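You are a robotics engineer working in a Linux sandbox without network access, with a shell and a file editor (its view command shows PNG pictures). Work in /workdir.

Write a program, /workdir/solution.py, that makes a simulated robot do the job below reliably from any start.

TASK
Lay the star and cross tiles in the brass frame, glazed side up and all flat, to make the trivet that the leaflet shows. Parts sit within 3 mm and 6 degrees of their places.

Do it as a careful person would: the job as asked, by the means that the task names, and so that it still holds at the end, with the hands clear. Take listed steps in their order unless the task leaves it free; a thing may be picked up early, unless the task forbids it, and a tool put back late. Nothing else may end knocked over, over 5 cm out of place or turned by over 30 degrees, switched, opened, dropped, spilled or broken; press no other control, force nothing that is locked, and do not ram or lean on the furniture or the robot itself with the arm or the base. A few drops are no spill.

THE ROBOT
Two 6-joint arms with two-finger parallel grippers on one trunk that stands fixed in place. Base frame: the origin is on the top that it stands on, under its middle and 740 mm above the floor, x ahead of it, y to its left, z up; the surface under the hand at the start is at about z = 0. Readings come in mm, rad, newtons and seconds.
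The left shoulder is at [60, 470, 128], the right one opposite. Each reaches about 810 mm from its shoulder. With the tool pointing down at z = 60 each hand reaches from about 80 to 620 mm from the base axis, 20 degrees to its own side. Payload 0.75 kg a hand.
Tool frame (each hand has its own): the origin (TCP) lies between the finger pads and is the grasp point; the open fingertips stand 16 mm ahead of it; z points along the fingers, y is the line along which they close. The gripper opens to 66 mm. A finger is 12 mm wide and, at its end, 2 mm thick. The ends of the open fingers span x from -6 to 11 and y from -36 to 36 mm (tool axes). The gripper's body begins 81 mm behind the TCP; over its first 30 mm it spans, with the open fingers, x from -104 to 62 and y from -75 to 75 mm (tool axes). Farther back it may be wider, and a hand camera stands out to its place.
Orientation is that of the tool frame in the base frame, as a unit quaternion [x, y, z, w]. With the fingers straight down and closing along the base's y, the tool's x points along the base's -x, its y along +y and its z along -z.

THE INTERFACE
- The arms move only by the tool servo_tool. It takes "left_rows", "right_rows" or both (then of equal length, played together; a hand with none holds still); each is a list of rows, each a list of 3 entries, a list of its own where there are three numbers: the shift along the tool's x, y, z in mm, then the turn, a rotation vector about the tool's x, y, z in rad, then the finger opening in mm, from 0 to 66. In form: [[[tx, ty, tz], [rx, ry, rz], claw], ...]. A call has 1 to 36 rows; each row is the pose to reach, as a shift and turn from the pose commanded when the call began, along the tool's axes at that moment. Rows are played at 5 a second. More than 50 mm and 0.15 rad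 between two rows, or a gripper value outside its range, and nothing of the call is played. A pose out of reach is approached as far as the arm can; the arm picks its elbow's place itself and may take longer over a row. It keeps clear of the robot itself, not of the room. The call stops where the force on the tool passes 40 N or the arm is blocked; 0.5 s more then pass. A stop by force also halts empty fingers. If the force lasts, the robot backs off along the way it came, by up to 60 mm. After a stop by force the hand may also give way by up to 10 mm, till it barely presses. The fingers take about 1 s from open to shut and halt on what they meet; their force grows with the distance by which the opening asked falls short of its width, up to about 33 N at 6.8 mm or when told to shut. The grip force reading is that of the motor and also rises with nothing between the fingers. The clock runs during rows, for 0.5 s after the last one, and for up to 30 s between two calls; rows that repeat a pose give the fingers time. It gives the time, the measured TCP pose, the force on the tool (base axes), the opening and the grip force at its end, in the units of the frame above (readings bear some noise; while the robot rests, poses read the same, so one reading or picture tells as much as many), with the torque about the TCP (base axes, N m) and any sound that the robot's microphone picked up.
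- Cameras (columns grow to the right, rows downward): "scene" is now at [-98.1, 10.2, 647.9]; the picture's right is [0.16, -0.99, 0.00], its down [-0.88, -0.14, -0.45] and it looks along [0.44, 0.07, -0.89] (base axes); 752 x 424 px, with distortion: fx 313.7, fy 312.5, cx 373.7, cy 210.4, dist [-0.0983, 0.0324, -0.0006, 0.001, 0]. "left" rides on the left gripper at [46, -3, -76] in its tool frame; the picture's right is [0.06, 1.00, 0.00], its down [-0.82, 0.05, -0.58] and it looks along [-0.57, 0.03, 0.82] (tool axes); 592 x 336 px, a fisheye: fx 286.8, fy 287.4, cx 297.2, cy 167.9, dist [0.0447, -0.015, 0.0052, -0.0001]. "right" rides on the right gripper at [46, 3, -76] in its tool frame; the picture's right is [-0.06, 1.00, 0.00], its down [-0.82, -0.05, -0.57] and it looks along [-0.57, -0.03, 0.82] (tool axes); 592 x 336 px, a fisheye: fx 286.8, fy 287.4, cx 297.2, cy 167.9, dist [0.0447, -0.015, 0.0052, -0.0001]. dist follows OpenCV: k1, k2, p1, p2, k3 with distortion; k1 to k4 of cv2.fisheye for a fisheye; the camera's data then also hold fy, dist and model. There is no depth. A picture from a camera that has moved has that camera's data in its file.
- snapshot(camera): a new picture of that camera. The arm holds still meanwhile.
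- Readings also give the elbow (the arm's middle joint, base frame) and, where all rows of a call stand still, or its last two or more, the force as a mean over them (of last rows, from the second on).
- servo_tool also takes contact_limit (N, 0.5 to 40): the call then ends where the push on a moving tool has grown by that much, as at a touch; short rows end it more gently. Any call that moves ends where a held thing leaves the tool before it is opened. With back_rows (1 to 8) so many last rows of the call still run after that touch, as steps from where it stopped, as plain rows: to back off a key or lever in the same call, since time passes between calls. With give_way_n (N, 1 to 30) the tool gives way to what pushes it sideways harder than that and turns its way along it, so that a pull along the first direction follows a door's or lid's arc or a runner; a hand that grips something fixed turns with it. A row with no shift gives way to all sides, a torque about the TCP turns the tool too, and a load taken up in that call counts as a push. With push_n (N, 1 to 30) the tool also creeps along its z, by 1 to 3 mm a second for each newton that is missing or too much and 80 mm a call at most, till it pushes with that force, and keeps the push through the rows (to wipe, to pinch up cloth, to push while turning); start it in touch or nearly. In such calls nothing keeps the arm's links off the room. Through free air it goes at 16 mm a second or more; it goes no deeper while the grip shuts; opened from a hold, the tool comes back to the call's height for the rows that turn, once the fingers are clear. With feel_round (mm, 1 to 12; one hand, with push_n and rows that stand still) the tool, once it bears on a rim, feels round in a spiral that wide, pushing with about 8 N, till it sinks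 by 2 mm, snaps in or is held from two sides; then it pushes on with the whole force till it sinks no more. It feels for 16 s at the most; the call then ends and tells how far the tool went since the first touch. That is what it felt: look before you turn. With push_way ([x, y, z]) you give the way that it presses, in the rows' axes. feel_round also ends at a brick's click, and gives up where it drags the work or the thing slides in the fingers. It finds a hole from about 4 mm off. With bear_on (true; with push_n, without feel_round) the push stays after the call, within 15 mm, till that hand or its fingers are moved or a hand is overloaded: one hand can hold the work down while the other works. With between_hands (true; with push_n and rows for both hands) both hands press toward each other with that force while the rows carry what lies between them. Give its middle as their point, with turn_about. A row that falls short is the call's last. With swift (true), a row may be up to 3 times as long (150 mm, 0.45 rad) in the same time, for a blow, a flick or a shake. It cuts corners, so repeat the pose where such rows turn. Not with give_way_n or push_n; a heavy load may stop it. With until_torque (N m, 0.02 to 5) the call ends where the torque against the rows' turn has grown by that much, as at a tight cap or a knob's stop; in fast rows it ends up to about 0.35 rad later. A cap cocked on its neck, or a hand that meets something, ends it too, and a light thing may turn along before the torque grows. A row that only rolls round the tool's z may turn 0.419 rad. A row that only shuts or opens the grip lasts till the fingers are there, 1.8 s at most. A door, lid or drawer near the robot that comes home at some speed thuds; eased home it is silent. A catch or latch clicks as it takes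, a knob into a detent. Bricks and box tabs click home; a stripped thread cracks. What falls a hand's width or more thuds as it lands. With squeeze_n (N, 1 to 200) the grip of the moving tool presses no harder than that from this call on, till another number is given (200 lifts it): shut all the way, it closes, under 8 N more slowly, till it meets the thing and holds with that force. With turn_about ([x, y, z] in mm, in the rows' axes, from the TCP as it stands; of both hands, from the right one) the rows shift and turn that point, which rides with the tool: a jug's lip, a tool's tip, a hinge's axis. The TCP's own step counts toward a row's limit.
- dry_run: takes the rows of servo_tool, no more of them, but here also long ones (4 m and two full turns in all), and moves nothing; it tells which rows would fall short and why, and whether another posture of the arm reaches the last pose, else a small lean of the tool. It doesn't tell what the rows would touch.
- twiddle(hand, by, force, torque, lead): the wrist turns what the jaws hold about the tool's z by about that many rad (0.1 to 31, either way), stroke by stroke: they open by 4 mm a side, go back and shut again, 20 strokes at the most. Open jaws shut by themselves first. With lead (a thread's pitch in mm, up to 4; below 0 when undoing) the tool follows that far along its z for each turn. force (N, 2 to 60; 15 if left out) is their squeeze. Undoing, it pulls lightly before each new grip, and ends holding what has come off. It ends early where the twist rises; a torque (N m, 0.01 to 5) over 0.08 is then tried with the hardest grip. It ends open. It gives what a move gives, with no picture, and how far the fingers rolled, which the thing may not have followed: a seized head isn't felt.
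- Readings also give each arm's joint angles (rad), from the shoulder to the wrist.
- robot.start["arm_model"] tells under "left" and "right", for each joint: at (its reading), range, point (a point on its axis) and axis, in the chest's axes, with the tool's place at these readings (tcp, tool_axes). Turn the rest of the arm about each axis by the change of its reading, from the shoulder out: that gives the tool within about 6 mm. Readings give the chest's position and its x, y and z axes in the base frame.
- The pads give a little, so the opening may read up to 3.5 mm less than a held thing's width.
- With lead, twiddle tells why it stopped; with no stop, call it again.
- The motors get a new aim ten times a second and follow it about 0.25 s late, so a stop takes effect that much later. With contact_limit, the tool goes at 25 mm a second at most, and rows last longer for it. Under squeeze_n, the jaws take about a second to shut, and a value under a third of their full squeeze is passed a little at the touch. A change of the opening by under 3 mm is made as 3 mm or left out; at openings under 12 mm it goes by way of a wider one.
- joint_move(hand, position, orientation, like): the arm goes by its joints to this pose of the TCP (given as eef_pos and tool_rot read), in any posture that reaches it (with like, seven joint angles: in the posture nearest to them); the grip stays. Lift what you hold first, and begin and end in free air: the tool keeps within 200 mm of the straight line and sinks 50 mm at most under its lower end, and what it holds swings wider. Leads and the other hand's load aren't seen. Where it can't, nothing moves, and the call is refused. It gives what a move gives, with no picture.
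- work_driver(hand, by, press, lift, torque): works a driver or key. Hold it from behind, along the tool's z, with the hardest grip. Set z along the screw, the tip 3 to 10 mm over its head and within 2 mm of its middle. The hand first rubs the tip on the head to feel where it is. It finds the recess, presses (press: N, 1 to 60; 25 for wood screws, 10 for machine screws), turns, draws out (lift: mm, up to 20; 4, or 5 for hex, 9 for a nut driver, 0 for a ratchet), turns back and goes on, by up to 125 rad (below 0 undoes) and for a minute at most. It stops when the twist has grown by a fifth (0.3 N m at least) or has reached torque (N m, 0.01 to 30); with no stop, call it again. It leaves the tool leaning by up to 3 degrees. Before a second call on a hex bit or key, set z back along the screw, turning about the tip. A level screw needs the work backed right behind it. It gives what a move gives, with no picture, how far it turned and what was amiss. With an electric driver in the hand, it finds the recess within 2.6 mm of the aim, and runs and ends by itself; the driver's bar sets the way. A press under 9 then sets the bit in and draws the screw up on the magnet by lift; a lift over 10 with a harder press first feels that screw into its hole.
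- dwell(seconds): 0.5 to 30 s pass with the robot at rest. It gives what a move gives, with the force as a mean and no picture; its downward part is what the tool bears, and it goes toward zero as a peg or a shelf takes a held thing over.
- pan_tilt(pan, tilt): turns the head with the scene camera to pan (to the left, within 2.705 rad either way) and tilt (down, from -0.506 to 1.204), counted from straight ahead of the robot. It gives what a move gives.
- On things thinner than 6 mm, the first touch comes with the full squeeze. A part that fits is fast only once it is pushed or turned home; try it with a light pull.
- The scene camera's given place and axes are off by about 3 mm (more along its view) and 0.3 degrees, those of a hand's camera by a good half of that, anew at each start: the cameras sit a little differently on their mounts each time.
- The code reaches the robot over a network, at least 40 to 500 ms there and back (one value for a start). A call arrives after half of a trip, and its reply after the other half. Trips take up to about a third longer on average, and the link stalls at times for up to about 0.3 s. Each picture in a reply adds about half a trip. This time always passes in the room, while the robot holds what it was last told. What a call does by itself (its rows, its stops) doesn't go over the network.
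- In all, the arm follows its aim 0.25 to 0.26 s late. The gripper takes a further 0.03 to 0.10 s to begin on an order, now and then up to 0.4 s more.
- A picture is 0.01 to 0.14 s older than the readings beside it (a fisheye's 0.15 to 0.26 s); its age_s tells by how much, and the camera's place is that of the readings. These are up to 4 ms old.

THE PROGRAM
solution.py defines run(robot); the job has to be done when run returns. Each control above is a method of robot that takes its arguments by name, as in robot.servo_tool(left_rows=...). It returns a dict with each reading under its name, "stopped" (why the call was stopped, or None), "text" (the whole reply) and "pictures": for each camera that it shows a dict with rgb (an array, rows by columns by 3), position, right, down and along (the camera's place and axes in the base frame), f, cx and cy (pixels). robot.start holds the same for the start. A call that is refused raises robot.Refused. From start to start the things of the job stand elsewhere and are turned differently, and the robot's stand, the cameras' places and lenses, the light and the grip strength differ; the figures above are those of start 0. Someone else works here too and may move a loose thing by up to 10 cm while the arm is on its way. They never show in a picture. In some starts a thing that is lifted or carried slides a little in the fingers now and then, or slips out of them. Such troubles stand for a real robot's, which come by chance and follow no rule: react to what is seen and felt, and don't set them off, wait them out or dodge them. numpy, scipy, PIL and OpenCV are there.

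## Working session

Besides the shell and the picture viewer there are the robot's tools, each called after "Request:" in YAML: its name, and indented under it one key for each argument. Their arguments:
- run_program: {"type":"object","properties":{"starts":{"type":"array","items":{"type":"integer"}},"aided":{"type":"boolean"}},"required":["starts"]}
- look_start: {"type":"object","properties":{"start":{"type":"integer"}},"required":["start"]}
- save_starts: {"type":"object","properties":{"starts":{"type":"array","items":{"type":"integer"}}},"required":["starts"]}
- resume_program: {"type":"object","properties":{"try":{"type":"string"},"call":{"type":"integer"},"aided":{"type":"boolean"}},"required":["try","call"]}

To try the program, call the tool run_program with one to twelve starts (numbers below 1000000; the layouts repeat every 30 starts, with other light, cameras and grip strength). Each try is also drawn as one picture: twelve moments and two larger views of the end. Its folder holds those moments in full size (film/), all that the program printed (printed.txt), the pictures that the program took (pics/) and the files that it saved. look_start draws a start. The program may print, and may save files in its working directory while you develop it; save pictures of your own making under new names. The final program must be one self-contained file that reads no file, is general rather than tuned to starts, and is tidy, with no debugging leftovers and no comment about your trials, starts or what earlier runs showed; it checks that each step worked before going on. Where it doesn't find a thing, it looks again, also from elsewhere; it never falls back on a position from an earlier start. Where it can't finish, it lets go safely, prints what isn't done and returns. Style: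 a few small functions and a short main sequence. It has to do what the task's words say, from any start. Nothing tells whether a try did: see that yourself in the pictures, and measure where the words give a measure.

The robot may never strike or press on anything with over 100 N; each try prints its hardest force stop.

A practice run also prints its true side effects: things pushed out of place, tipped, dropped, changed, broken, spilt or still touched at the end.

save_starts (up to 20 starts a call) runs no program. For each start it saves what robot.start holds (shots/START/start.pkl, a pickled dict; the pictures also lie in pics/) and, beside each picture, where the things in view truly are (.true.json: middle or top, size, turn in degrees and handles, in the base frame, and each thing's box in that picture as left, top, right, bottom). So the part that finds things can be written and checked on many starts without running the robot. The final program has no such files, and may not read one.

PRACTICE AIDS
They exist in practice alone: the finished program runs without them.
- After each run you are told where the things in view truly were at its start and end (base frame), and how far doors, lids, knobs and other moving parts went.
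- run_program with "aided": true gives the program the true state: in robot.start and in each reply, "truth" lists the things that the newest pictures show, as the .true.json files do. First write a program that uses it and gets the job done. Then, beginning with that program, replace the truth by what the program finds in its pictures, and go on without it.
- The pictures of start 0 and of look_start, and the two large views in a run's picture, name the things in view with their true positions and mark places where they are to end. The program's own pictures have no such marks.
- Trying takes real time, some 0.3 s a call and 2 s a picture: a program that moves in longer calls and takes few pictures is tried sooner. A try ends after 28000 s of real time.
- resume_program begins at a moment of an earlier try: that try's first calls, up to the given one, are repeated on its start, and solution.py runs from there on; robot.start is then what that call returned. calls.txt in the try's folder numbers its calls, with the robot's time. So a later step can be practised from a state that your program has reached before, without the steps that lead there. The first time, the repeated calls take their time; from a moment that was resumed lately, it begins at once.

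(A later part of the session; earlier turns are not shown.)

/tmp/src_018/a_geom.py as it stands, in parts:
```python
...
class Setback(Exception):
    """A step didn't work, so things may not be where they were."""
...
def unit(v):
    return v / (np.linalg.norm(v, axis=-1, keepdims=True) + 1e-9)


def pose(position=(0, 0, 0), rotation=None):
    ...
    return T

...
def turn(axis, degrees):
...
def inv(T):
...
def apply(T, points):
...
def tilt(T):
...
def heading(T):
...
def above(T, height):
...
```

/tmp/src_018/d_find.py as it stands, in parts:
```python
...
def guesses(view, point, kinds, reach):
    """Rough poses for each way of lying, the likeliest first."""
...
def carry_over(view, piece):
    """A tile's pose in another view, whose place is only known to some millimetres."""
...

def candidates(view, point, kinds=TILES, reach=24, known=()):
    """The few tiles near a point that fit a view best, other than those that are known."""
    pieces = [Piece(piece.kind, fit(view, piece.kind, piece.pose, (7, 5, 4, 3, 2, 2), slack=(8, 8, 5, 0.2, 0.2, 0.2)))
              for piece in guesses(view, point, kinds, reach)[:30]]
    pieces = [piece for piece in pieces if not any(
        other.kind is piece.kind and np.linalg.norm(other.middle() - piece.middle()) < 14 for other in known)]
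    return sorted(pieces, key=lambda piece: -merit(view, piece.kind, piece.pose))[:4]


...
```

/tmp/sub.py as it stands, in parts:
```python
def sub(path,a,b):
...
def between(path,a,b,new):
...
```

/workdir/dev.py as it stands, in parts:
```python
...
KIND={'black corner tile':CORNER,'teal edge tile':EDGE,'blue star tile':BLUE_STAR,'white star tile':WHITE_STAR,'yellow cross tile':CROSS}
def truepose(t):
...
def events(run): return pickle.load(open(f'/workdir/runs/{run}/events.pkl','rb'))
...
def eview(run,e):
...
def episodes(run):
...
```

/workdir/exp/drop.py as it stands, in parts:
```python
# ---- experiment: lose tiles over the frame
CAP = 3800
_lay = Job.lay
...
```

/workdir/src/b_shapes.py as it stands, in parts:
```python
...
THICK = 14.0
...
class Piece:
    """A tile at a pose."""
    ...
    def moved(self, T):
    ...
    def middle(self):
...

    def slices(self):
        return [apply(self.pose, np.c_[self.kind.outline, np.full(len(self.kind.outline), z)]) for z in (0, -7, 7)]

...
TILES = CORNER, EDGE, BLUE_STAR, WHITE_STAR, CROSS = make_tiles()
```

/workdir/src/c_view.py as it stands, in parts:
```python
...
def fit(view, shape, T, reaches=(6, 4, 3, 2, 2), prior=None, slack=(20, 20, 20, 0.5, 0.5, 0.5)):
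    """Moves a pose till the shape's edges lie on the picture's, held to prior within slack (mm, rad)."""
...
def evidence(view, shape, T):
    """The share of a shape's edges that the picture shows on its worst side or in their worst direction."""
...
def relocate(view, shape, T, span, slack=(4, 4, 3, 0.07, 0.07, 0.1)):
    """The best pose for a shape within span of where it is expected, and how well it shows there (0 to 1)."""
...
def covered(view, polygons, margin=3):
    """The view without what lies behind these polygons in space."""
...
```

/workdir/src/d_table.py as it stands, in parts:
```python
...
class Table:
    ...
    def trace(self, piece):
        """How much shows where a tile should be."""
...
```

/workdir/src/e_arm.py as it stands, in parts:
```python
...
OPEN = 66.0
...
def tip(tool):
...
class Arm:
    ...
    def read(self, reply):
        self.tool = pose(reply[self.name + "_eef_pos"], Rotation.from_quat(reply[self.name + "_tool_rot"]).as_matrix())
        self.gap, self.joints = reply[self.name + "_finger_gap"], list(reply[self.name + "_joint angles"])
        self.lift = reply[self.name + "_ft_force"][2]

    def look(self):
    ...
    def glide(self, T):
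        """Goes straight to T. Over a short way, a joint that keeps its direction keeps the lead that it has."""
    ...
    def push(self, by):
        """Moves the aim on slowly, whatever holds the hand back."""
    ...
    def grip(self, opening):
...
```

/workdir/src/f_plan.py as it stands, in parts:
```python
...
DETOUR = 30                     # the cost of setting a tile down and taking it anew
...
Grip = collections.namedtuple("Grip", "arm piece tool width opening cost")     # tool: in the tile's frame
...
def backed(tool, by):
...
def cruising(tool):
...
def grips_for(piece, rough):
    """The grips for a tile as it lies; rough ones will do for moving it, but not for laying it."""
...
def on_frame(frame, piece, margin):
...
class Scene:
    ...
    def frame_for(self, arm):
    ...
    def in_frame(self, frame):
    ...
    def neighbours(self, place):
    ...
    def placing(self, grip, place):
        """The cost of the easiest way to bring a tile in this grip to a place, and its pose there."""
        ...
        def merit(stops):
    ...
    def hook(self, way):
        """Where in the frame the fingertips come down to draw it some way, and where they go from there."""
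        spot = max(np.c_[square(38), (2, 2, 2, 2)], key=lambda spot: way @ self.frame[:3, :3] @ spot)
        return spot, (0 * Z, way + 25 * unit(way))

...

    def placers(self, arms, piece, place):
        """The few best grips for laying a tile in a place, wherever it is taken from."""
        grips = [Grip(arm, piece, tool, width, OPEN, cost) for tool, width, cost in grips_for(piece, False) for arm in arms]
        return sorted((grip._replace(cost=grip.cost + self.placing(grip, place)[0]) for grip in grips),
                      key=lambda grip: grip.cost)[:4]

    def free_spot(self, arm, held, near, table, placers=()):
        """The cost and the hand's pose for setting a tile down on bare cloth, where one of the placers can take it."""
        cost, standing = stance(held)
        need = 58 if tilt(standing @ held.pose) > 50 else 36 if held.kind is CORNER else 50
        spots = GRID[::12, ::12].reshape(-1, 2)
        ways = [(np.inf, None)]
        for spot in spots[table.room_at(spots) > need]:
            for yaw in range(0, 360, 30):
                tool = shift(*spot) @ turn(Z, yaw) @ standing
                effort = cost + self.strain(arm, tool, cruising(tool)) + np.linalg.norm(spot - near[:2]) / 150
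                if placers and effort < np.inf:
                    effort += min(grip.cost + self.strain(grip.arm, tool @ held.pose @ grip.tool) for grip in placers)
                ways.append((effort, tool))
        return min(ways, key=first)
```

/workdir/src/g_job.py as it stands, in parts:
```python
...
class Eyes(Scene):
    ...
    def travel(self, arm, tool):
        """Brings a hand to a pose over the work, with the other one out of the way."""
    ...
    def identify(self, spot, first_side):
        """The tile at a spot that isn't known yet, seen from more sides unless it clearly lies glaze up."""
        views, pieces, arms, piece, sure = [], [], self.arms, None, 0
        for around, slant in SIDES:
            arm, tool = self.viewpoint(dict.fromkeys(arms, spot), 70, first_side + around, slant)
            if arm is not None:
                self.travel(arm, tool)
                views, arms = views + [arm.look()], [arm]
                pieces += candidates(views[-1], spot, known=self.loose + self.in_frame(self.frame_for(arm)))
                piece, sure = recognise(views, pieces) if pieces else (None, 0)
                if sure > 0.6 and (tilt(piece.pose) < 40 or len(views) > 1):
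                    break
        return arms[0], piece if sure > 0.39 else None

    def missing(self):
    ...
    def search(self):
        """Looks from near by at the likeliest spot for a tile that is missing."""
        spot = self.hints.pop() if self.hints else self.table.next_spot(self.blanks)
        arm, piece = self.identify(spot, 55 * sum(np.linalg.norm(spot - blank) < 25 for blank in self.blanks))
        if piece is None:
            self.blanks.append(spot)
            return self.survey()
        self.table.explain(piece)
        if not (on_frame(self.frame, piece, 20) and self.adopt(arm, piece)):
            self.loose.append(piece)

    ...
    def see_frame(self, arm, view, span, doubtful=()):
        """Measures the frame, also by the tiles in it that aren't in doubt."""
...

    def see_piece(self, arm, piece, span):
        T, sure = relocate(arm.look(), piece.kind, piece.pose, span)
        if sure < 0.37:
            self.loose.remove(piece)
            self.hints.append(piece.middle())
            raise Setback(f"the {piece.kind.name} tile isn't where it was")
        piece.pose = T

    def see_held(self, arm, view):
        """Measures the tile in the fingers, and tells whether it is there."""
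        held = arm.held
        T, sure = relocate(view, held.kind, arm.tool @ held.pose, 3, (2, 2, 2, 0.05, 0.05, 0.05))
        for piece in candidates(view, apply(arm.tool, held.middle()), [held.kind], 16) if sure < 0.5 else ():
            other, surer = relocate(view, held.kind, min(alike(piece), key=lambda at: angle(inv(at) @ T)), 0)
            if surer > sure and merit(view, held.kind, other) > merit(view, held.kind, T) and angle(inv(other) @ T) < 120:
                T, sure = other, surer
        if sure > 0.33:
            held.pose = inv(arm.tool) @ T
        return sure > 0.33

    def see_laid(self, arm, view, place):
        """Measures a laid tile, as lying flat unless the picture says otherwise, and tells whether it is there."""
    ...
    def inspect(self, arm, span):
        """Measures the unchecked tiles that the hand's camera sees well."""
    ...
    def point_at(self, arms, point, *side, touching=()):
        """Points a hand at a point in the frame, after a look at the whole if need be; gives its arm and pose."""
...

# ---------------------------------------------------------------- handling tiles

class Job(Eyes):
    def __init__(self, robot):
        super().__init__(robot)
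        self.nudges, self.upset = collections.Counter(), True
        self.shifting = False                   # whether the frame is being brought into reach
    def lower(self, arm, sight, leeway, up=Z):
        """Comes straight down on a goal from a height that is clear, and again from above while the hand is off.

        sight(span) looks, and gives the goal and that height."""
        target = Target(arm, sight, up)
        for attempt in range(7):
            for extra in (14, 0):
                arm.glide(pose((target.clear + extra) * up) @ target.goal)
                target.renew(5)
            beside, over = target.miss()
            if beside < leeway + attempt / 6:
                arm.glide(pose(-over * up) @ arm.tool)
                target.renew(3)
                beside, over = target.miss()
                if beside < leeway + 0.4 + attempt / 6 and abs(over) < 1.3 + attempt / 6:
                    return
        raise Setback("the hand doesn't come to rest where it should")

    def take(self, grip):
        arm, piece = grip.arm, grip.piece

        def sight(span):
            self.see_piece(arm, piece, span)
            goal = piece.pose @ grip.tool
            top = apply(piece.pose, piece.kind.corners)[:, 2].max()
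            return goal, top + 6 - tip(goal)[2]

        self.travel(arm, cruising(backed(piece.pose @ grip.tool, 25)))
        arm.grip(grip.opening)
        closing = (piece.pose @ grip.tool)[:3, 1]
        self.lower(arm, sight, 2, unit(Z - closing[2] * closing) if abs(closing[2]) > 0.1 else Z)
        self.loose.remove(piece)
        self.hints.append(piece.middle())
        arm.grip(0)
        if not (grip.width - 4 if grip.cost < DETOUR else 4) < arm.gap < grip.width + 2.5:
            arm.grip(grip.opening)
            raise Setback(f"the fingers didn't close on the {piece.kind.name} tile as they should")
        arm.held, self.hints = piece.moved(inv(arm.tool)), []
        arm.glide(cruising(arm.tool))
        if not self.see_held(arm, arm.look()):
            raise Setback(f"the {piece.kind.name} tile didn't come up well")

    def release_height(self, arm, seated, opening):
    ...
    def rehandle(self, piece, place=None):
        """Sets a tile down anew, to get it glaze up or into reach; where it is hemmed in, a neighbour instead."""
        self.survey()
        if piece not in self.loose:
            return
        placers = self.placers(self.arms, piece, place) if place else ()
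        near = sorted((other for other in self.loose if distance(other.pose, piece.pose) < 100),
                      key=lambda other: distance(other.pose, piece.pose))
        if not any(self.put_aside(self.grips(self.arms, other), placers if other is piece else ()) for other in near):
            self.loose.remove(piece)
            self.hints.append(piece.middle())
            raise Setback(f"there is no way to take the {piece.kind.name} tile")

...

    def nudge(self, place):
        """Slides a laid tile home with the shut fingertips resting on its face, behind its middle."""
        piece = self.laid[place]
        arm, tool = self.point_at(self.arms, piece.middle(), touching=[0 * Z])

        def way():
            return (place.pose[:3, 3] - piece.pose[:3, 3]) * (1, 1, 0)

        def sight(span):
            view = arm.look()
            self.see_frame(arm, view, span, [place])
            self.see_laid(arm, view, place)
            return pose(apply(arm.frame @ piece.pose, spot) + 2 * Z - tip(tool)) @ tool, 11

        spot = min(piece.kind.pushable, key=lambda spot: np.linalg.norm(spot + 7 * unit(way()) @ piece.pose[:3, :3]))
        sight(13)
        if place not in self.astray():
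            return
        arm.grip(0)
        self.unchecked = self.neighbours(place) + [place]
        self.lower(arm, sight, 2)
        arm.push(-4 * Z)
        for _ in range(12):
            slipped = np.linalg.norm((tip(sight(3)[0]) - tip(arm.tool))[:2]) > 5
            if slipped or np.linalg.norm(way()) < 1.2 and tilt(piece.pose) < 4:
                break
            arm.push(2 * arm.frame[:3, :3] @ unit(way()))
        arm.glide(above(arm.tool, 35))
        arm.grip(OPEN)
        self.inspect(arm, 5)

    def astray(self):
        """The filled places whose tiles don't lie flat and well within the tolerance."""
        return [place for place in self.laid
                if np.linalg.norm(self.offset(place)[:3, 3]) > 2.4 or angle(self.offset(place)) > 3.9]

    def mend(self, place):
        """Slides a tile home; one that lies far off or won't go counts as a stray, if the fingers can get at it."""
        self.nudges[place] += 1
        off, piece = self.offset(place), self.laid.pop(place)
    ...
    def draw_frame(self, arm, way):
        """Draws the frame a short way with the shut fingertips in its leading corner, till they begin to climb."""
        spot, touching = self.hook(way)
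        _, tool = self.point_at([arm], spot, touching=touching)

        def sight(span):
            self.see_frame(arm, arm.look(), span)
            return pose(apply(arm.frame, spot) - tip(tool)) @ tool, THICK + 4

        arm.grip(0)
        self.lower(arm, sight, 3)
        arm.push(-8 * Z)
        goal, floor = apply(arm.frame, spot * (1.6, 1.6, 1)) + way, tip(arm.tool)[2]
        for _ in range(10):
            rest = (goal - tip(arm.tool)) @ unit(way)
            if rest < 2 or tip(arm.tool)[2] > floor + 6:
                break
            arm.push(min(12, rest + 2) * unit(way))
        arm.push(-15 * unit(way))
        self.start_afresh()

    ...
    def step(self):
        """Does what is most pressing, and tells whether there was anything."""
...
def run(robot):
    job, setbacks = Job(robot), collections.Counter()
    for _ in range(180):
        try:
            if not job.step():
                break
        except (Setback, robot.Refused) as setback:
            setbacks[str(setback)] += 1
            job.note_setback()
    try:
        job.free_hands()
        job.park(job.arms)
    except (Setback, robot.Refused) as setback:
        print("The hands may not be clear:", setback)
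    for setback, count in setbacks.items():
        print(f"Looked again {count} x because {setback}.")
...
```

```bash
cd /workdir; grep -h NUDGE runs/027_*/trace.txt | awk '$5<4' | head -30; cat dev.py
```

```text
1493 c520 p192 NUDGE 3 [ 0.8  1.3 -0. ] [-0.  -0.   4.8]
1619 c586 p223 NUDGE 3 [ 2.4 -0.6  0. ] [0.  0.  3.3]
2824 c882 p310 NUDGE 1 [ 3.6 -0.8 -0. ] [-0.   0.1  2.2]
2904 c927 p331 NUDGE 1 [-0.5  3.8 -0.2] [0.  0.3 0.4]
2976 c967 p350 NUDGE 1 [ 3.2 -0.8 -0. ] [-0.  -0.  -0.1]
3072 c1019 p375 NUDGE 1 [-0.6  3.6 -0.2] [ 0.   0.3 -0. ]
 198 c71 p25 NUDGE 0 [1.9 1.5 0. ] [ 0.   0.  -0.4]
 922 c398 p152 NUDGE 3 [ 0.8  0.5 -0. ] [-0.   0.   4.1]
 298 c108 p40 NUDGE 3 [ 3.5 -0.6 -0. ] [-0.  -0.   1.2]
 267 c85 p30 NUDGE 0 [ 2.9 -0.3  0.1] [-0.  -0.   1.3]
 681 c270 p103 NUDGE 1 [ 0.2  0.9 -0.1] [ 0.1 -0.2 -4.8]
 717 c286 p110 NUDGE 1 [ 0.5  0.6 -0. ] [-0.   0.  -4.3]
 744 c301 p117 NUDGE 1 [ 0.7  0.5 -0. ] [-0.   0.  -4.2]
1844 c734 p281 NUDGE 2 [2.2 1.3 0. ] [-0.  -0.   0.4]
 497 c176 p67 NUDGE 2 [ 3.4  1.9 -0.3] [-0.  -0.  -0.8]
 560 c206 p81 NUDGE 2 [-0.6  7.3  0.2] [0.1 0.  0.3]
 627 c228 p89 NUDGE 2 [-1.   7.2 -0. ] [ 0.  -0.   0.4]
 320 c107 p40 NUDGE 1 [ 1.9  2.3 -0. ] [-0.1  0.   1.5]
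 772 c283 p102 NUDGE 3 [-1.1 -4.5  0.1] [ 0.  -0.  -0.5]
1003 c358 p133 NUDGE 2 [ 2.   1.3 -0. ] [-0.  -0.   0.2]
1086 c394 p147 NUDGE 2 [ 2.4  1.2 -0. ] [ 0.  -0.   0.3]
import pickle,sys,glob,os,time
for f in sorted(glob.glob('/workdir/src/[a-y]_*.py')): exec(compile(open(f).read(),f,'exec'))
np.set_printoptions(precision=2,suppress=True,linewidth=200)
def rd(h,r): return pose(r[h+'_eef_pos'],Rotation.from_quat(r[h+'_tool_rot']).as_matrix())
def campose(p):
    return pose(p['position'],Rotation.from_matrix(np.array([p['right'],p['down'],p['along']]).T).as_matrix())
def snaps(path):
    D=pickle.load(open(path,'rb'));S=[];last={}
    for e in D['log']:
        if e['kind']!='snap': last[e['hand']]=e; continue
        p=list(e['r']['pictures'].values())[0]; h=e['hand']
        if h!='scene': S.append(dict(h=h,pic=p,r=last[h]['r'],cmd=last[h]['cmd'],gap=last[h]['r'][h+'_finger_gap'],tile=e.get('tile')))
    return S,D['truth']
def overlay(view,items,centre=None,half=110,z=3,clear=False):
    im=np.clip(view.rgb[:,:,::-1],0,255).astype(np.uint8).copy()
    if clear: im[view.clear==0]=im[view.clear==0]//2+np.array([60,0,60],np.uint8)
    if centre is None: x0=y0=0; sub=im
    else:
        x0,y0=int(centre[0])-half,int(centre[1])-half
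        sub=cv2.copyMakeBorder(im,600,600,600,600,cv2.BORDER_CONSTANT)[y0+600:y0+600+2*half,x0+600:x0+600+2*half]
    sub=cv2.resize(sub,None,fx=z,fy=z,interpolation=cv2.INTER_CUBIC)
    for sh,T in items:
        o=Outline(view,sh,T)
        if len(o.edges)<1: continue
        off,cl=o.search(view,2)
        for p,f,c in zip(o.pixels,off,cl):
            u=((p-(x0,y0)+.5)*z-.5)*16
            cv2.circle(sub,(int(u[0]),int(u[1])),12,(0,255,0) if c>.3 and abs(f)<.8 else (0,0,255),-1,cv2.LINE_AA,4)
    return sub
def grid(ims,cols,out):
    h=max(i.shape[0] for i in ims); w=max(i.shape[1] for i in ims); rows=(len(ims)+cols-1)//cols
    M=np.zeros((rows*h,cols*w,3),np.uint8)
    for k,i in enumerate(ims): M[k//cols*h:k//cols*h+i.shape[0],k%cols*w:k%cols*w+i.shape[1]]=i
    cv2.imwrite(out,M)
def label(im,s,y=14): cv2.putText(im,s,(3,y),0,0.45,(0,0,0),3); cv2.putText(im,s,(3,y),0,0.45,(255,255,255),1); return im
KIND={'black corner tile':CORNER,'teal edge tile':EDGE,'blue star tile':BLUE_STAR,'white star tile':WHITE_STAR,'yellow cross tile':CROSS}
def truepose(t):
    sh=KIND[t['name']]; mid=(sh.outline.max(0)+sh.outline.min(0))/2
    return pose(t['centre'])@turn(Z,t['yaw'])@shift(-mid[0],-mid[1])
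MOUNT0={'left':twist([46.44,-2.85,-76.19,-.48988,-.46076,1.45911]),'right':twist([46.55,2.84,-76.15,-.46799,-.49781,1.57491])}
def rays(view,px):
    u=cv2.fisheye.undistortPoints(np.array(px,float).reshape(-1,1,2),np.array([[view.focal[0],0,view.centre[0]],[0,view.focal[1],view.centre[1]],[0,0,1]]),np.array(view.dist)).reshape(-1,2)
    return unit(np.c_[u,np.ones(len(u))])@view.place[:3,:3].T
def mount_of(st,h,pic=None):
    pic=pic or pickle.load(open(f'/workdir/shots/{st}/start.pkl','rb'))['pictures'][h]
    return inv(fit(View(pic,MOUNT0[h]),Fingers(66),np.eye(4),(16,12,8,5,3,2,2),slack=(2,2,2,.002,.002,.002)))@MOUNT0[h]
def views(path,st):
    S,truth=snaps(path);M={h:mount_of(st,h) for h in('left','right')}
    for s in S:
        tool=campose(s['pic'])@inv(MOUNT0[s['h']]);v=View(s['pic'],tool@M[s['h']])
        v=covered(v,[apply(tool,p) for p in Fingers(s['gap']).hulls],3);s['v']=v;s['tool']=tool
    return S,truth
import json
def alltruth(st):
    T={}
    for f in glob.glob(f'/workdir/shots/{st%30}/pics/*.true.json'):
        d=json.load(open(f))
        for t in d if isinstance(d,list) else d['things']: T[tuple(t['centre'])]=t
    return list(T.values())
def events(run): return pickle.load(open(f'/workdir/runs/{run}/events.pkl','rb'))
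SHAPES={**{k.name:k for k in TILES},**{k.name+' face':k.face for k in TILES},'frame':Shape(FRAME,(8,5,3))}
def picture(run,n):
    f=sorted(glob.glob(f'/workdir/runs/{run}/pics/*.png'),key=lambda p:int(os.path.basename(p).split('_')[0]))
    f=[p for p in f if not os.path.basename(p).startswith('000')][n-1]
    d=json.load(open(f[:-4]+'.json')); d['rgb']=cv2.imread(f)[:,:,::-1]; return d
def eview(run,e):
    v=View(picture(run,e['n']),e['place']); v.clear=np.unpackbits(e['clear']).reshape(v.clear.shape); return v
def show(run,e,T=None,half=70,z=3):
    v=eview(run,e); T=e['T'] if T is None else T; sh=eshape(v,e); fr=e['shape']=='frame'
    im=overlay(v,[(sh,T)],None if fr else v.project(T[:3,3]),half,1 if fr else z,True)
    return label(im,'p%d %s %.2f'%(e['n'],e['shape'],support(v,sh,T)[0]))
import re
def handview(run,n,M={}):
    p=picture(run,n); f=sorted(glob.glob(f'/workdir/runs/{run}/pics/*.png'),key=lambda p:int(os.path.basename(p).split('_')[0]))
    h=[x for x in f if not os.path.basename(x).startswith('000')][n-1].split('_')[-1][:-4]
    if (run,h) not in M:
        d=json.load(open(f'/workdir/runs/{run}/pics/000_{h}.json')); d['rgb']=cv2.imread(f'/workdir/runs/{run}/pics/000_{h}.png')[:,:,::-1]; M[run,h]=mount_of(0,h,d)
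    tool=campose(p)@inv(MOUNT0[h])
    return covered(View(p,tool@M[run,h]),[apply(tool,q) for q in Fingers(66).hulls],3)
def episodes(run):
    out=[]
    for l in open(f'/workdir/runs/{run}/trace.txt'):
        m=re.match(r'\s*(\d+) c\d+ p(\d+)\s+recog (\d) \[([^\]]*)\] (.*) share (\S+)',l)
        if m:
            if m[3]=='1': out.append(dict(run=run,spot=np.array(m[4].split(),float),n=[],res=[],t=int(m[1])))
            out[-1]['n'].append(int(m[2])); out[-1]['res'].append((m[5],float(m[6])))
    return out
def eshape(v,e):
    if e['shape']=='frame' and e.get('trivet'): return trivet(v,e['T0'],*[[Piece(SHAPES[k],T) for k,T in L] for L in e['trivet']])
    return SHAPES[e['shape']]
```

```bash
cd /workdir; cat > /tmp/e1.py <<'EOF'
exec(open('/workdir/exp/sub.py').read())
G='g_job.py'
# 1 take
sub(G,'''        self.travel(arm, cruising(backed(piece.pose @ grip.tool, 25)))
        arm.grip(grip.opening)
''','''        self.travel(arm, cruising(backed(piece.pose @ grip.tool, 25)))
        self.mislay(piece)
        arm.grip(grip.opening)
''')
sub(G,'''        self.loose.remove(piece)
        self.hints.append(piece.middle())
        arm.grip(0)
        if not (grip.width - 4 if grip.cost < DETOUR else 4) < arm.gap < grip.width + 2.5:
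''','''        arm.grip(0)
        widest = grip.width + 2.5 + 8 * np.sin(np.radians(tilt(grip.tool)))     # leaning fingers need more room
        if not (grip.width - 4 if grip.cost < DETOUR else 4) < arm.gap < widest:
''')
sub(G,'''        arm.held, self.hints = piece.moved(inv(arm.tool)), []
        arm.glide(cruising(arm.tool))
        if not self.see_held(arm, arm.look()):
            raise Setback(f"the {piece.kind.name} tile didn't come up well")
''','''        arm.held = piece.moved(inv(arm.tool))
        arm.glide(cruising(arm.tool))
        if arm.gap < 4 or not self.see_held(arm, arm.look()):
            raise Setback(f"the {piece.kind.name} tile didn't come up well")
        self.hints.clear()
''')
sub(G,'''            self.loose.remove(piece)
            self.hints.append(piece.middle())
            raise Setback(f"there is no way to take the {piece.kind.name} tile")
''','''            self.mislay(piece)
            raise Setback(f"there is no way to take the {piece.kind.name} tile")
''')
# 3 see_piece
between(G,'    def see_piece(','    def see_held(','''    def mislay(self, piece):
        """Counts a loose tile as missing, to be looked for first where it was."""
        self.loose.remove(piece)
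        self.hints.append(piece.middle())

    def see_piece(self, arm, piece, span):
        """Measures a tile that is to be taken; one that seems to lean may in truth lie flat."""
        view, starts = arm.look(), [piece.pose] + [piece.levelled()] * (8 < tilt(piece.pose) < 50)
        piece.pose, sure = max((relocate(view, piece.kind, T, span) for T in starts),
                               key=lambda found: merit(view, piece.kind, found[0]))
        if sure < 0.37:
            raise Setback(f"the {piece.kind.name} tile isn't where it was")

''')
sub('b_shapes.py','''    def slices(self):''','''    def levelled(self):
        return pose(self.middle()) @ turn(Z, heading(self.pose)) @ pose(-self.kind.middle)

    def slices(self):''')
# 4 lower
sub(G,'''                if beside < leeway + 0.4 + attempt / 6 and abs(over) < 1.3 + attempt / 6:
                    return
''','''                if beside < leeway + 0.4 + attempt / 6 and abs(over) < 1.3 + attempt / 6:
                    return
                if over > 8:
                    raise Setback("something is in the hand's way")
''')
# 2 identify
sub(G,'''                views, arms = views + [arm.look()], [arm]
                pieces += candidates(views[-1], spot, known=self.loose + self.in_frame(self.frame_for(arm)))
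''','''                known = [other for other in self.loose + self.in_frame(self.frame_for(arm))
                         if np.linalg.norm(other.middle() - spot) < 80]
                views, arms = views + [without(arm.look(), known)], [arm]
                pieces += candidates(views[-1], spot, known=known)
''')
sub(G,'''        return arms[0], piece if sure > 0.39 else None''','''        return arms[0], piece if sure > 0.41 else None''')
sub(G,'''        if piece is None:
            self.blanks.append(spot)''','''        if piece is None or on_frame(self.frame, piece, 0) and piece.kind not in self.missing():
            self.blanks.append(spot)''')
F='d_find.py'
between(F,'def candidates(',None,'''def without(view, pieces):
    """The view without the faces of those of these tiles that show whole in it."""
    fits = [(piece.kind, *relocate(view, piece.kind.face, piece.pose, 13)) for piece in pieces]
    return covered(view, [Piece(kind, T).slices()[2] for kind, T, sure in fits if sure > 0.7], 0)


def candidates(view, point, kinds=TILES, reach=24, known=()):
    """The few tiles near a point that fit a view best, other than those that are known."""
    sight = unit(point - view.place[:3, 3])
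    pieces = [Piece(piece.kind, fit(view, piece.kind, piece.pose, (7, 5, 4, 3, 2, 2), slack=(8, 8, 5, 0.2, 0.2, 0.2)))
              for piece in guesses(view, point, kinds, reach)[:30]]
    pieces = [piece for piece in pieces if not any(
        other.kind is piece.kind and np.linalg.norm(np.cross(other.middle() - piece.middle(), sight)) < 14 for other in known)]
    return sorted(pieces, key=lambda piece: -merit(view, piece.kind, piece.pose))[:4]


def recognise(views, pieces):
    """The candidate that fits all views best, as it lies in the last one, and the evidence for it."""
    fits = [(piece.kind, [carry_over(view, piece) for view in views]) for piece in pieces]
    kind, poses = max(fits, key=lambda found: sum(merit(view, found[0], T) for view, T in zip(views, found[1])))
    poses = [max(own, *(carry_over(view, Piece(kind, T)) for T in poses), key=functools.partial(merit, view, kind))
             for view, own in zip(views, poses)]
    return Piece(kind, poses[-1]), np.mean([evidence(view, kind, T) for view, T in zip(views, poses)])
''')
# 6 placers
P='f_plan.py'
between(P,'    def placers(','    def free_spot(','''    def placers(self, arm, piece, place):
        """An arm's few best grips for laying a tile in a place, wherever it is taken from."""
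        grips = [Grip(arm, piece, tool, width, OPEN, cost) for tool, width, cost in grips_for(piece, False)]
        return sorted((grip._replace(cost=grip.cost + self.placing(grip, place)[0]) for grip in grips),
                      key=lambda grip: grip.cost)[:3]

''')
sub(G,'''placers = self.placers(self.arms, piece, place) if place else ()''','''placers = [grip for arm in self.arms for grip in self.placers(arm, piece, place)] if place else ()''')
# 7 hook
sub(P,'(2, 2, 2, 2)]','(5, 5, 5, 5)]')
sub(G,'''tip(tool)) @ tool, THICK + 4''','''tip(tool)) @ tool, THICK''')
sub(G,'''        arm.push(-8 * Z)
        goal, floor = apply(arm.frame, spot * (1.6, 1.6, 1)) + way, tip(arm.tool)[2]
''','''        arm.push(-11 * Z)
        tiled = any(np.linalg.norm(piece.middle() - spot) < 30 for piece in self.laid.values())
        goal, floor = apply(arm.frame, spot * (1.35 if tiled else 1.6)) + way, tip(arm.tool)[2]
''')
# 5 nudge
between(G,'    def nudge(','    def astray(','''    def nudge(self, place):
        """Slides a laid tile home with the shut fingertips: in a corner tile's notch if that is free, else on its face."""
        piece = self.laid[place]
        arm, tool = self.point_at(self.arms, piece.middle(), touching=[0 * Z])
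        notch = place.kind is CORNER and tilt(piece.pose) < 4 and len(self.laid) <= 8

        def way():
            return (place.pose[:3, 3] - piece.pose[:3, 3]) * (1, 1, 0)

        def sight(span):
            view = arm.look()
            self.see_frame(arm, view, span, [place])
            self.see_laid(arm, view, place)
            return pose(apply(arm.frame @ piece.pose, spot) + 2 * Z - tip(tool)) @ tool, 11

        spots = [np.array([16, 16, -4])] if notch else piece.kind.pushable
        spot = min(spots, key=lambda spot: np.linalg.norm(spot + 7 * unit(way()) @ piece.pose[:3, :3]))
        sight(13)
        if place not in self.astray():
            return
        arm.grip(0)
        self.unchecked = self.neighbours(place) + [place]
        self.lower(arm, sight, 2)
        if notch:
            way_in = (apply(arm.frame, place.pose[:3, 3]) - tip(arm.tool)) * (1, 1, 0)
            arm.push(way_in + 2 * (self.nudges[place] - 1) * unit(way_in))
            arm.push(-0.6 * way_in)
        else:
            arm.push(-4 * Z)
            for _ in range(12):
                slipped = np.linalg.norm((tip(sight(3)[0]) - tip(arm.tool))[:2]) > 5
                if slipped or np.linalg.norm(way()) < 1.2 and tilt(piece.pose) < 4:
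                    break
                arm.push(2 * arm.frame[:3, :3] @ unit(way()))
        arm.glide(above(arm.tool, 35))
        arm.grip(OPEN)
        self.inspect(arm, 5)

''')
EOF
python3 /tmp/e1.py && python3 build.py && python3 lint.py; grep -n "recog\|ADOPT\|SETBACK\|DROP\|ODD\|PICK OFF" runs/027_start65/trace.txt | sed -n '14,60p' | cut -c1-170
```

```text
1705 lines
undefined set()
attrs set()
unused []
long [544]
40: 150 c42 p14   recog 1 [ 320. -322.   13.] ('corner', array([ 309.5, -322. ,   15.4]), 2) share 0.58 0.1s
42: 159 c44 p15   recog 2 [ 320. -322.   13.] ('corner', array([ 312.7, -317.7,   19.8]), 2) share 0.59 0.4s
44: 174 c47 p16   recog 3 [ 320. -322.   13.] ('corner', array([ 306.9, -324.6,   15.6]), 3) share 0.63 0.9s
47: 189 c50 p17   recog 1 [412. 232.  13.] ('corner', array([417.6, 230.8,  14.9]), 0) share 0.73 0.1s
340: 588 c216 p86 SETBACK the frame isn't where it was
348: 611 c224 p87   ODD []
449: 743 c274 p108 DROP edge 5 high [404.8 -46.6  75. ]
451: 745 c275 p108 SETBACK test drop
459: 767 c284 p109   ODD [('teal ed', [390, -31, 23])]
461: 777 c286 p110   recog 1 [405.3 -46.8  13. ] ('edge', array([383.6, -35.7,  33.2]), 75) share 0.18 0.1s
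463: 785 c288 p111   recog 2 [405.3 -46.8  13. ] ('edge', array([388.8, -32.9,  29.7]), 86) share 0.48 0.4s
465: 798 c291 p112   recog 3 [405.3 -46.8  13. ] ('edge', array([386.7, -37.3,  25.5]), 73) share 0.36 0.9s
468: 808 c294 p113   ODD [('teal ed', [390, -31, 23])]
470: 816 c296 p114   recog 1 [ 370. -422.   13.] ('white star', array([ 358.2, -421.2,   11. ]), 86) share 0.04 0.1s
472: 824 c298 p115   recog 2 [ 370. -422.   13.] ('corner', array([ 393.7, -409.1,   15.2]), 170) share 0.16 0.4s
474: 839 c301 p116   recog 3 [ 370. -422.   13.] ('corner', array([ 385. , -401.9,   12.1]), 169) share 0.13 1.0s
477: 850 c304 p117   ODD [('teal ed', [390, -31, 23])]
479: 858 c306 p118   recog 1 [ 202. -422.   13.] ('white star', array([ 209.6, -422.5,   17.9]), 84) share 0.12 0.1s
481: 867 c308 p119   recog 2 [ 202. -422.   13.] ('corner', array([ 203.4, -399. ,   11.1]), 172) share 0.22 0.3s
483: 883 c311 p120   recog 3 [ 202. -422.   13.] ('corner', array([ 194. , -400.9,   13.1]), 176) share 0.17 0.9s
486: 893 c314 p121   ODD [('teal ed', [390, -31, 23])]
488: 902 c316 p122   recog 1 [200. 300.  13.] ('white star', array([192.5, 292.5,   8.8]), 80) share 0.09 0.1s
490: 911 c318 p123   recog 2 [200. 300.  13.] ('white star', array([193. , 295.4,   6.7]), 75) share 0.07 0.4s
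492: 926 c321 p124   recog 3 [200. 300.  13.] ('corner', array([215.5, 266.7,  17.7]), 165) share 0.17 1.0s
495: 938 c324 p125   ODD [('teal ed', [390, -31, 23])]
497: 948 c326 p126   recog 1 [328. -58.  13.] ('edge', array([379. , -43.4,  30.3]), 87) share 0.22 0.1s
499: 956 c328 p127   recog 2 [328. -58.  13.] ('corner', array([295.1, -89.9,  31.9]), 24) share 0.17 0.4s
501: 971 c331 p128   recog 3 [328. -58.  13.] ('corner', array([289.4, -84. ,  26.6]), 26) share 0.19 0.9s
504: 981 c334 p129   ODD [('teal ed', [390, -31, 23])]
506: 991 c336 p130   recog 1 [360. -14.  13.] ('edge', array([389.4,   7.9,  20.2]), 170) share 0.09 0.1s
508: 997 c338 p131   recog 2 [360. -14.  13.] ('corner', array([389.6,   2.5,  17.4]), 171) share 0.19 0.4s
510:1006 c340 p132   recog 3 [360. -14.  13.] ('corner', array([389.3,  -7.8,  19.7]), 169) share 0.19 0.9s
513:1017 c343 p133   ODD [('teal ed', [390, -31, 23])]
515:1026 c345 p134   recog 1 [306.  -8.  13.] ('edge', array([277.7,   9.4,  16.9]), 87) share 0.32 0.1s
517:1032 c347 p135   recog 2 [306.  -8.  13.] ('corner', array([308. ,  16.5,  25. ]), 89) share 0.15 0.5s
519:1042 c349 p136   recog 3 [306.  -8.  13.] ('corner', array([298.8,   0.2,   8.1]), 1) share 0.34 0.9s
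522:1052 c352 p137   ODD [('teal ed', [390, -31, 23])]
524:1062 c354 p138   recog 1 [372. -90.  13.] ('edge', array([ 389.6, -116.4,    3.6]), 174) share 0.27 0.1s
526:1070 c356 p139   recog 2 [372. -90.  13.] ('corner', array([381.8, -96.2,  -2.1]), 174) share 0.61 0.4s
528:1070 c357 p140 ADOPT True strays 1
530:1081 c359 p141   recog 1 [290. -90.  13.] ('corner', array([ 293.9, -118.4,   -3.1]), 84) share 0.37 0.1s
532:1089 c361 p142   recog 2 [290. -90.  13.] ('corner', array([281.6, -94.8,   8.2]), 36) share 0.43 0.4s
534:1104 c364 p143   recog 3 [290. -90.  13.] ('corner', array([289.8, -98. ,  13.8]), 3) share 0.72 1.1s
536:1104 c365 p144 ADOPT True strays 2
538:1115 c367 p145   recog 1 [402.   6.  13.] ('corner', array([400.2, -26.3,  19. ]), 97) share 0.24 0.1s
540:1121 c369 p146   recog 2 [402.   6.  13.] ('corner', array([398.9,  14.2,  11.7]), 32) share 0.28 0.4s
542:1130 c371 p147   recog 3 [402.   6.  13.] ('corner', array([402.5,  -1.8,  11.2]), 29) share 0.27 1.0s
```

```bash
cd /workdir; export OMP_NUM_THREADS=1 OPENBLAS_NUM_THREADS=1; python3 - <<'EOF'
exec(open('/workdir/exp/sub.py').read())
sub('g_job.py','''notch = place.kind is CORNER and tilt(piece.pose) < 4 and len(self.laid) <= 8''','''notch = place.kind is CORNER and tilt(piece.pose) < 4 and all(other.kind is EDGE for other in self.neighbours(place))''')
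sub('d_find.py','''    pieces = [piece for piece in pieces if not any(
        other.kind is piece.kind and np.linalg.norm(np.cross(other.middle() - piece.middle(), sight)) < 14 for other in known)]
''','''    pieces = [piece for piece in pieces if all(np.linalg.norm(np.cross(other.middle() - piece.middle(), sight)) > 14
                                               for other in known if other.kind is piece.kind)]
''')
EOF
python3 build.py; python3 lint.py
cat > /tmp/s2.py <<'EOF'
exec(open('/workdir/dev.py').read())
out=[]
for run in sys.argv[1:]:
    E={e['n']:e for e in events(run) if e['kind']=='recog'}
    t0=next(int(l.split()[0]) for l in open(f'runs/{run}/trace.txt') if ' LAY ' in l)
    for ep in [e for e in episodes(run) if e['t']>t0][:16]:
        es=[E.get(n) for n in ep['n']]
        if None in es: continue
        spot=ep['spot']; T={tuple(t['centre']):t for e in es for t in e['truth'] or []}.values()
        F=next((t for t in T if 'frame' in t['name']),None)
        if F is None or np.hypot(*(spot[:2]-F['centre'][:2]))>125: continue
        tiles=[t for t in T if t['name'] in KIND and np.linalg.norm(np.array(t['centre'])-spot)<85]
        def seated(t):
            d=np.abs(apply(inv(pose(F['centre'])@turn(Z,F['yaw'])),np.array(t['centre'],float))[:2]); d=np.sort(d)
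            w={CORNER:(49.5,49.5),EDGE:(0,49.5),CROSS:(0,0)}.get(KIND[t['name']],(33,33))
            return abs(t['centre'][2]-16)<1.5 and np.linalg.norm(d-w)<4.5
        known=[Piece(KIND[t['name']],truepose(t)) for t in tiles if seated(t)]
        odd=[(t['name'][:7],np.round(t['centre']).astype(int).tolist()) for t in tiles if not seated(t)]
        views=[];pieces=[];t=time.process_time()
        for e in es:
            views.append(without(eview(run,e),known)); pieces+=candidates(views[-1],spot,known=known)
            p,s=recognise(views,pieces) if pieces else (None,0)
            if s>.6 and (tilt(p.pose)<40 or len(views)>1): break
        print(run[4:],ep['n'][0],spot[:2],'old',ep['res'][-1][0].split(',')[0],ep['res'][-1][1],len(es),'| new',p and p.kind.name,p and p.middle().round(),p and round(tilt(p.pose)),'%.2f'%s,len(views),'| true',odd,'%.0fs'%(time.process_time()-t),flush=True)
EOF
(python3 /tmp/s2.py 027_start65 027_start60 027_start62 027_start64 > /tmp/o1.txt 2>&1 &  python3 /tmp/s2.py 027_start66 027_start69 027_start70 027_start74 > /tmp/o2.txt 2>&1; wait); cat /tmp/o1.txt /tmp/o2.txt | cut -c1-190
```

```text
1705 lines
undefined set()
attrs set()
unused []
long []
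start65 110 [405.3 -46.8] old ('edge' 0.36 3 | new edge [389. -33.  29.] 87 0.62 2 | true [('teal ed', [390, -31, 23])] 3s
start65 126 [328. -58.] old ('corner' 0.19 3 | new corner [288. -79.  27.] 16 0.18 3 | true [('teal ed', [390, -31, 23])] 5s
start65 130 [360. -14.] old ('corner' 0.19 3 | new corner [390.  -8.  19.] 167 0.20 3 | true [('teal ed', [390, -31, 23])] 4s
start65 134 [306.  -8.] old ('corner' 0.34 3 | new edge [327.  25.  16.] 54 0.27 3 | true [] 4s
start65 138 [372. -90.] old ('corner' 0.61 2 | new white star [ 378. -120.  -16.] 90 0.34 2 | true [('teal ed', [390, -31, 23])] 2s
start65 141 [290. -90.] old ('corner' 0.72 3 | new edge [273. -94.   3.] 62 0.25 3 | true [] 4s
start65 145 [402.   6.] old ('corner' 0.27 3 | new edge [367.  29.  19.] 48 0.21 3 | true [('teal ed', [390, -31, 23])] 4s
start65 149 [372. -88.] old ('corner' 0.52 3 | new corner [ 387. -103.   17.] 170 0.43 3 | true [('teal ed', [390, -31, 23])] 4s
start65 153 [290. -90.] old ('edge' 0.3 3 | new corner [ 276. -116.    6.] 153 0.40 3 | true [] 3s
start65 157 [372. -88.] old ('edge' 0.19 3 | new edge [399. -97.  23.] 175 0.21 3 | true [('teal ed', [390, -31, 23])] 4s
start65 161 [280. -46.] old ('edge' 0.07 3 | new edge [278. -31.   7.] 176 0.07 3 | true [] 5s
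start65 165 [ 370. -134.] old ('corner' 0.23 3 | new corner [ 381. -168.    2.] 176 0.25 3 | true [('teal ed', [378, -176, 16])] 4s
start60 83 [219.6  31.6] old ('edge' 0.61 1 | new corner [236.  28.  17.] 176 0.32 1 | true [] 1s
start60 137 [165.5 -10.1] old ('edge' 0.72 1 | new edge [179. -19.  18.] 1 0.74 1 | true [('teal ed', [178, -15, 16])] 2s
start60 212 [195.7 -72.2] old ('white star' 0.88 1 | new white star [195. -74.  33.] 1 0.87 1 | true [('white s', [194, -70, 30])] 3s
start62 86 [261.  -79.3] old ('edge' 0.63 1 | new edge [258. -70.  15.] 2 0.63 1 | true [('teal ed', [259, -69, 16])] 1s
start62 148 [195.7 -13.5] old ('edge' 0.74 1 | new cross [184.  -2.   7.] 88 0.34 1 | true [] 2s
start62 212 [268.8 -47.7] old ('cross' 0.87 1 | new cross [264. -63.  30.] 1 0.87 1 | true [('yellow ', [265, -62, 30])] 6s
start64 68 [333.6 -78.2] old ('corner' 0.63 1 | new corner [313. -68.  13.] 7 0.55 1 | true [('black c', [312, -60, 16])] 0s
start64 228 [301.7 -63.4] old ('blue star' 0.76 1 | new edge [313. -28.  12.] 3 0.59 1 | true [] 2s
start64 273 [268.4 -20.4] old ('cross' 0.85 1 | new edge [259.   9.  22.] 169 0.45 1 | true [] 6s
start66 100 [269.4  -2.2] old ('edge' 0.75 3 | new edge [271. -41.  18.] 2 0.75 3 | true [('teal ed', [268, -29, 16])] 5s
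start66 152 [265.2  13.4] old ('edge' 0.61 2 | new edge [244.  -5.  18.] 91 0.61 2 | true [('teal ed', [240, 0, 20])] 4s
start66 178 [236.8 -10.1] old ('edge' 0.54 3 | new edge [242. -13.  22.] 88 0.55 3 | true [('teal ed', [240, 0, 20])] 7s
start66 276 [263.4 -41.9] old ('cross' 0.66 1 | new edge [283. -47.  15.] 24 0.15 1 | true [] 6s
start69 87 [267.7 -49.5] old ('edge' 0.63 1 | new edge [270. -36.  14.] 4 0.63 1 | true [('teal ed', [265, -43, 16])] 1s
start69 153 [227.5  30. ] old ('blue star' 0.7 1 | new blue star [227.  19.  23.] 17 0.70 1 | true [('blue st', [224, 12, 24])] 2s
start69 192 [286.6  39.8] old ('white star' 0.72 1 | new white star [281.  57.  27.] 3 0.72 1 | true [('white s', [275, 47, 30])] 3s
start69 226 [260.9 -53.8] old ('white star' 0.88 1 | new white star [246. -45.  24.] 21 0.90 1 | true [('white s', [242, -50, 25])] 4s
start69 235 [242.2 -39.2] old ('white star' 0.93 1 | new white star [250. -41.  20.] 19 0.93 1 | true [('white s', [243, -51, 25])] 4s
start70 96 [247.1  55.5] old ('edge' 0.66 1 | new edge [246.  60.  13.] 5 0.66 1 | true [('teal ed', [240, 33, 16])] 1s
start70 143 [208.2   2.1] old ('edge' 0.88 1 | new edge [208.   2.  19.] 23 0.88 1 | true [('teal ed', [199, -26, 21])] 2s
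start70 255 [271.1  18.5] old ('cross' 0.71 2 | new cross [271.  26.  32.] 5 0.71 2 | true [('yellow ', [263, -2, 30])] 11s
start74 92 [189.   8.] old ('edge' 0.21 3 | new corner [218.  -6.  28.] 88 0.47 3 | true [('teal ed', [229, -14, 25])] 4s
start74 104 [248. -20.] old ('edge' 0.46 3 | new edge [220.  -1.  24.] 90 0.46 3 | true [('teal ed', [229, -14, 25])] 5s
start74 182 [194.9 -43.4] old ('edge' 0.66 1 | new edge [196. -12.  18.] 4 0.68 1 | true [('teal ed', [205, -26, 16])] 2s
start74 279 [248.7  -1.1] old ('cross' 0.81 1 | new cross [243.  17.  31.] 3 0.85 1 | true [('yellow ', [250, 4, 30])] 6s
```

```bash
cd /workdir; python3 - <<'EOF'
exec(open('/workdir/exp/sub.py').read())
sub('e_arm.py','''        self.lift = reply[self.name + "_ft_force"][2]''','''        self.lift, self.time = reply[self.name + "_ft_force"][2], reply["time_s"]''')
sub('g_job.py','''            if not job.step():''','''            if job.arms[0].time > PATIENCE or not job.step():''')
sub('g_job.py','''# ---------------------------------------------------------------- handling tiles

class Job''','''# ---------------------------------------------------------------- handling tiles

PATIENCE = 7200                 # the seconds after which the robot gives up


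class Job''')
sub('g_job.py','for _ in range(180):','for _ in range(200):')
EOF
sed -i 's/^CAP = 3800/CAP = 4500/' exp/drop.py; python3 build.py; python3 lint.py; python3 build.py exp/trace.py exp/drop.py; export OMP_NUM_THREADS=1 OPENBLAS_NUM_THREADS=1; timeout 300 python3 /tmp/t9.py 2>&1 | tail -5
```

```text
1708 lines
undefined set()
attrs set()
unused []
long []
1814 lines
                                                                                                                                                                                                 ~~~~~~~~~~~^^^^^^^^^^^^^^^^^^^^^^^^^
  File "/workdir/src/f_plan.py", line 212, in viewpoint
    for (arm, point), swing, (lean, veer) in itertools.product(points.items(), (0, -50, 50, -100, 100, 160), leans):
                                                               ^^^^^^^^^^^^
AttributeError: 'list' object has no attribute 'items'
```

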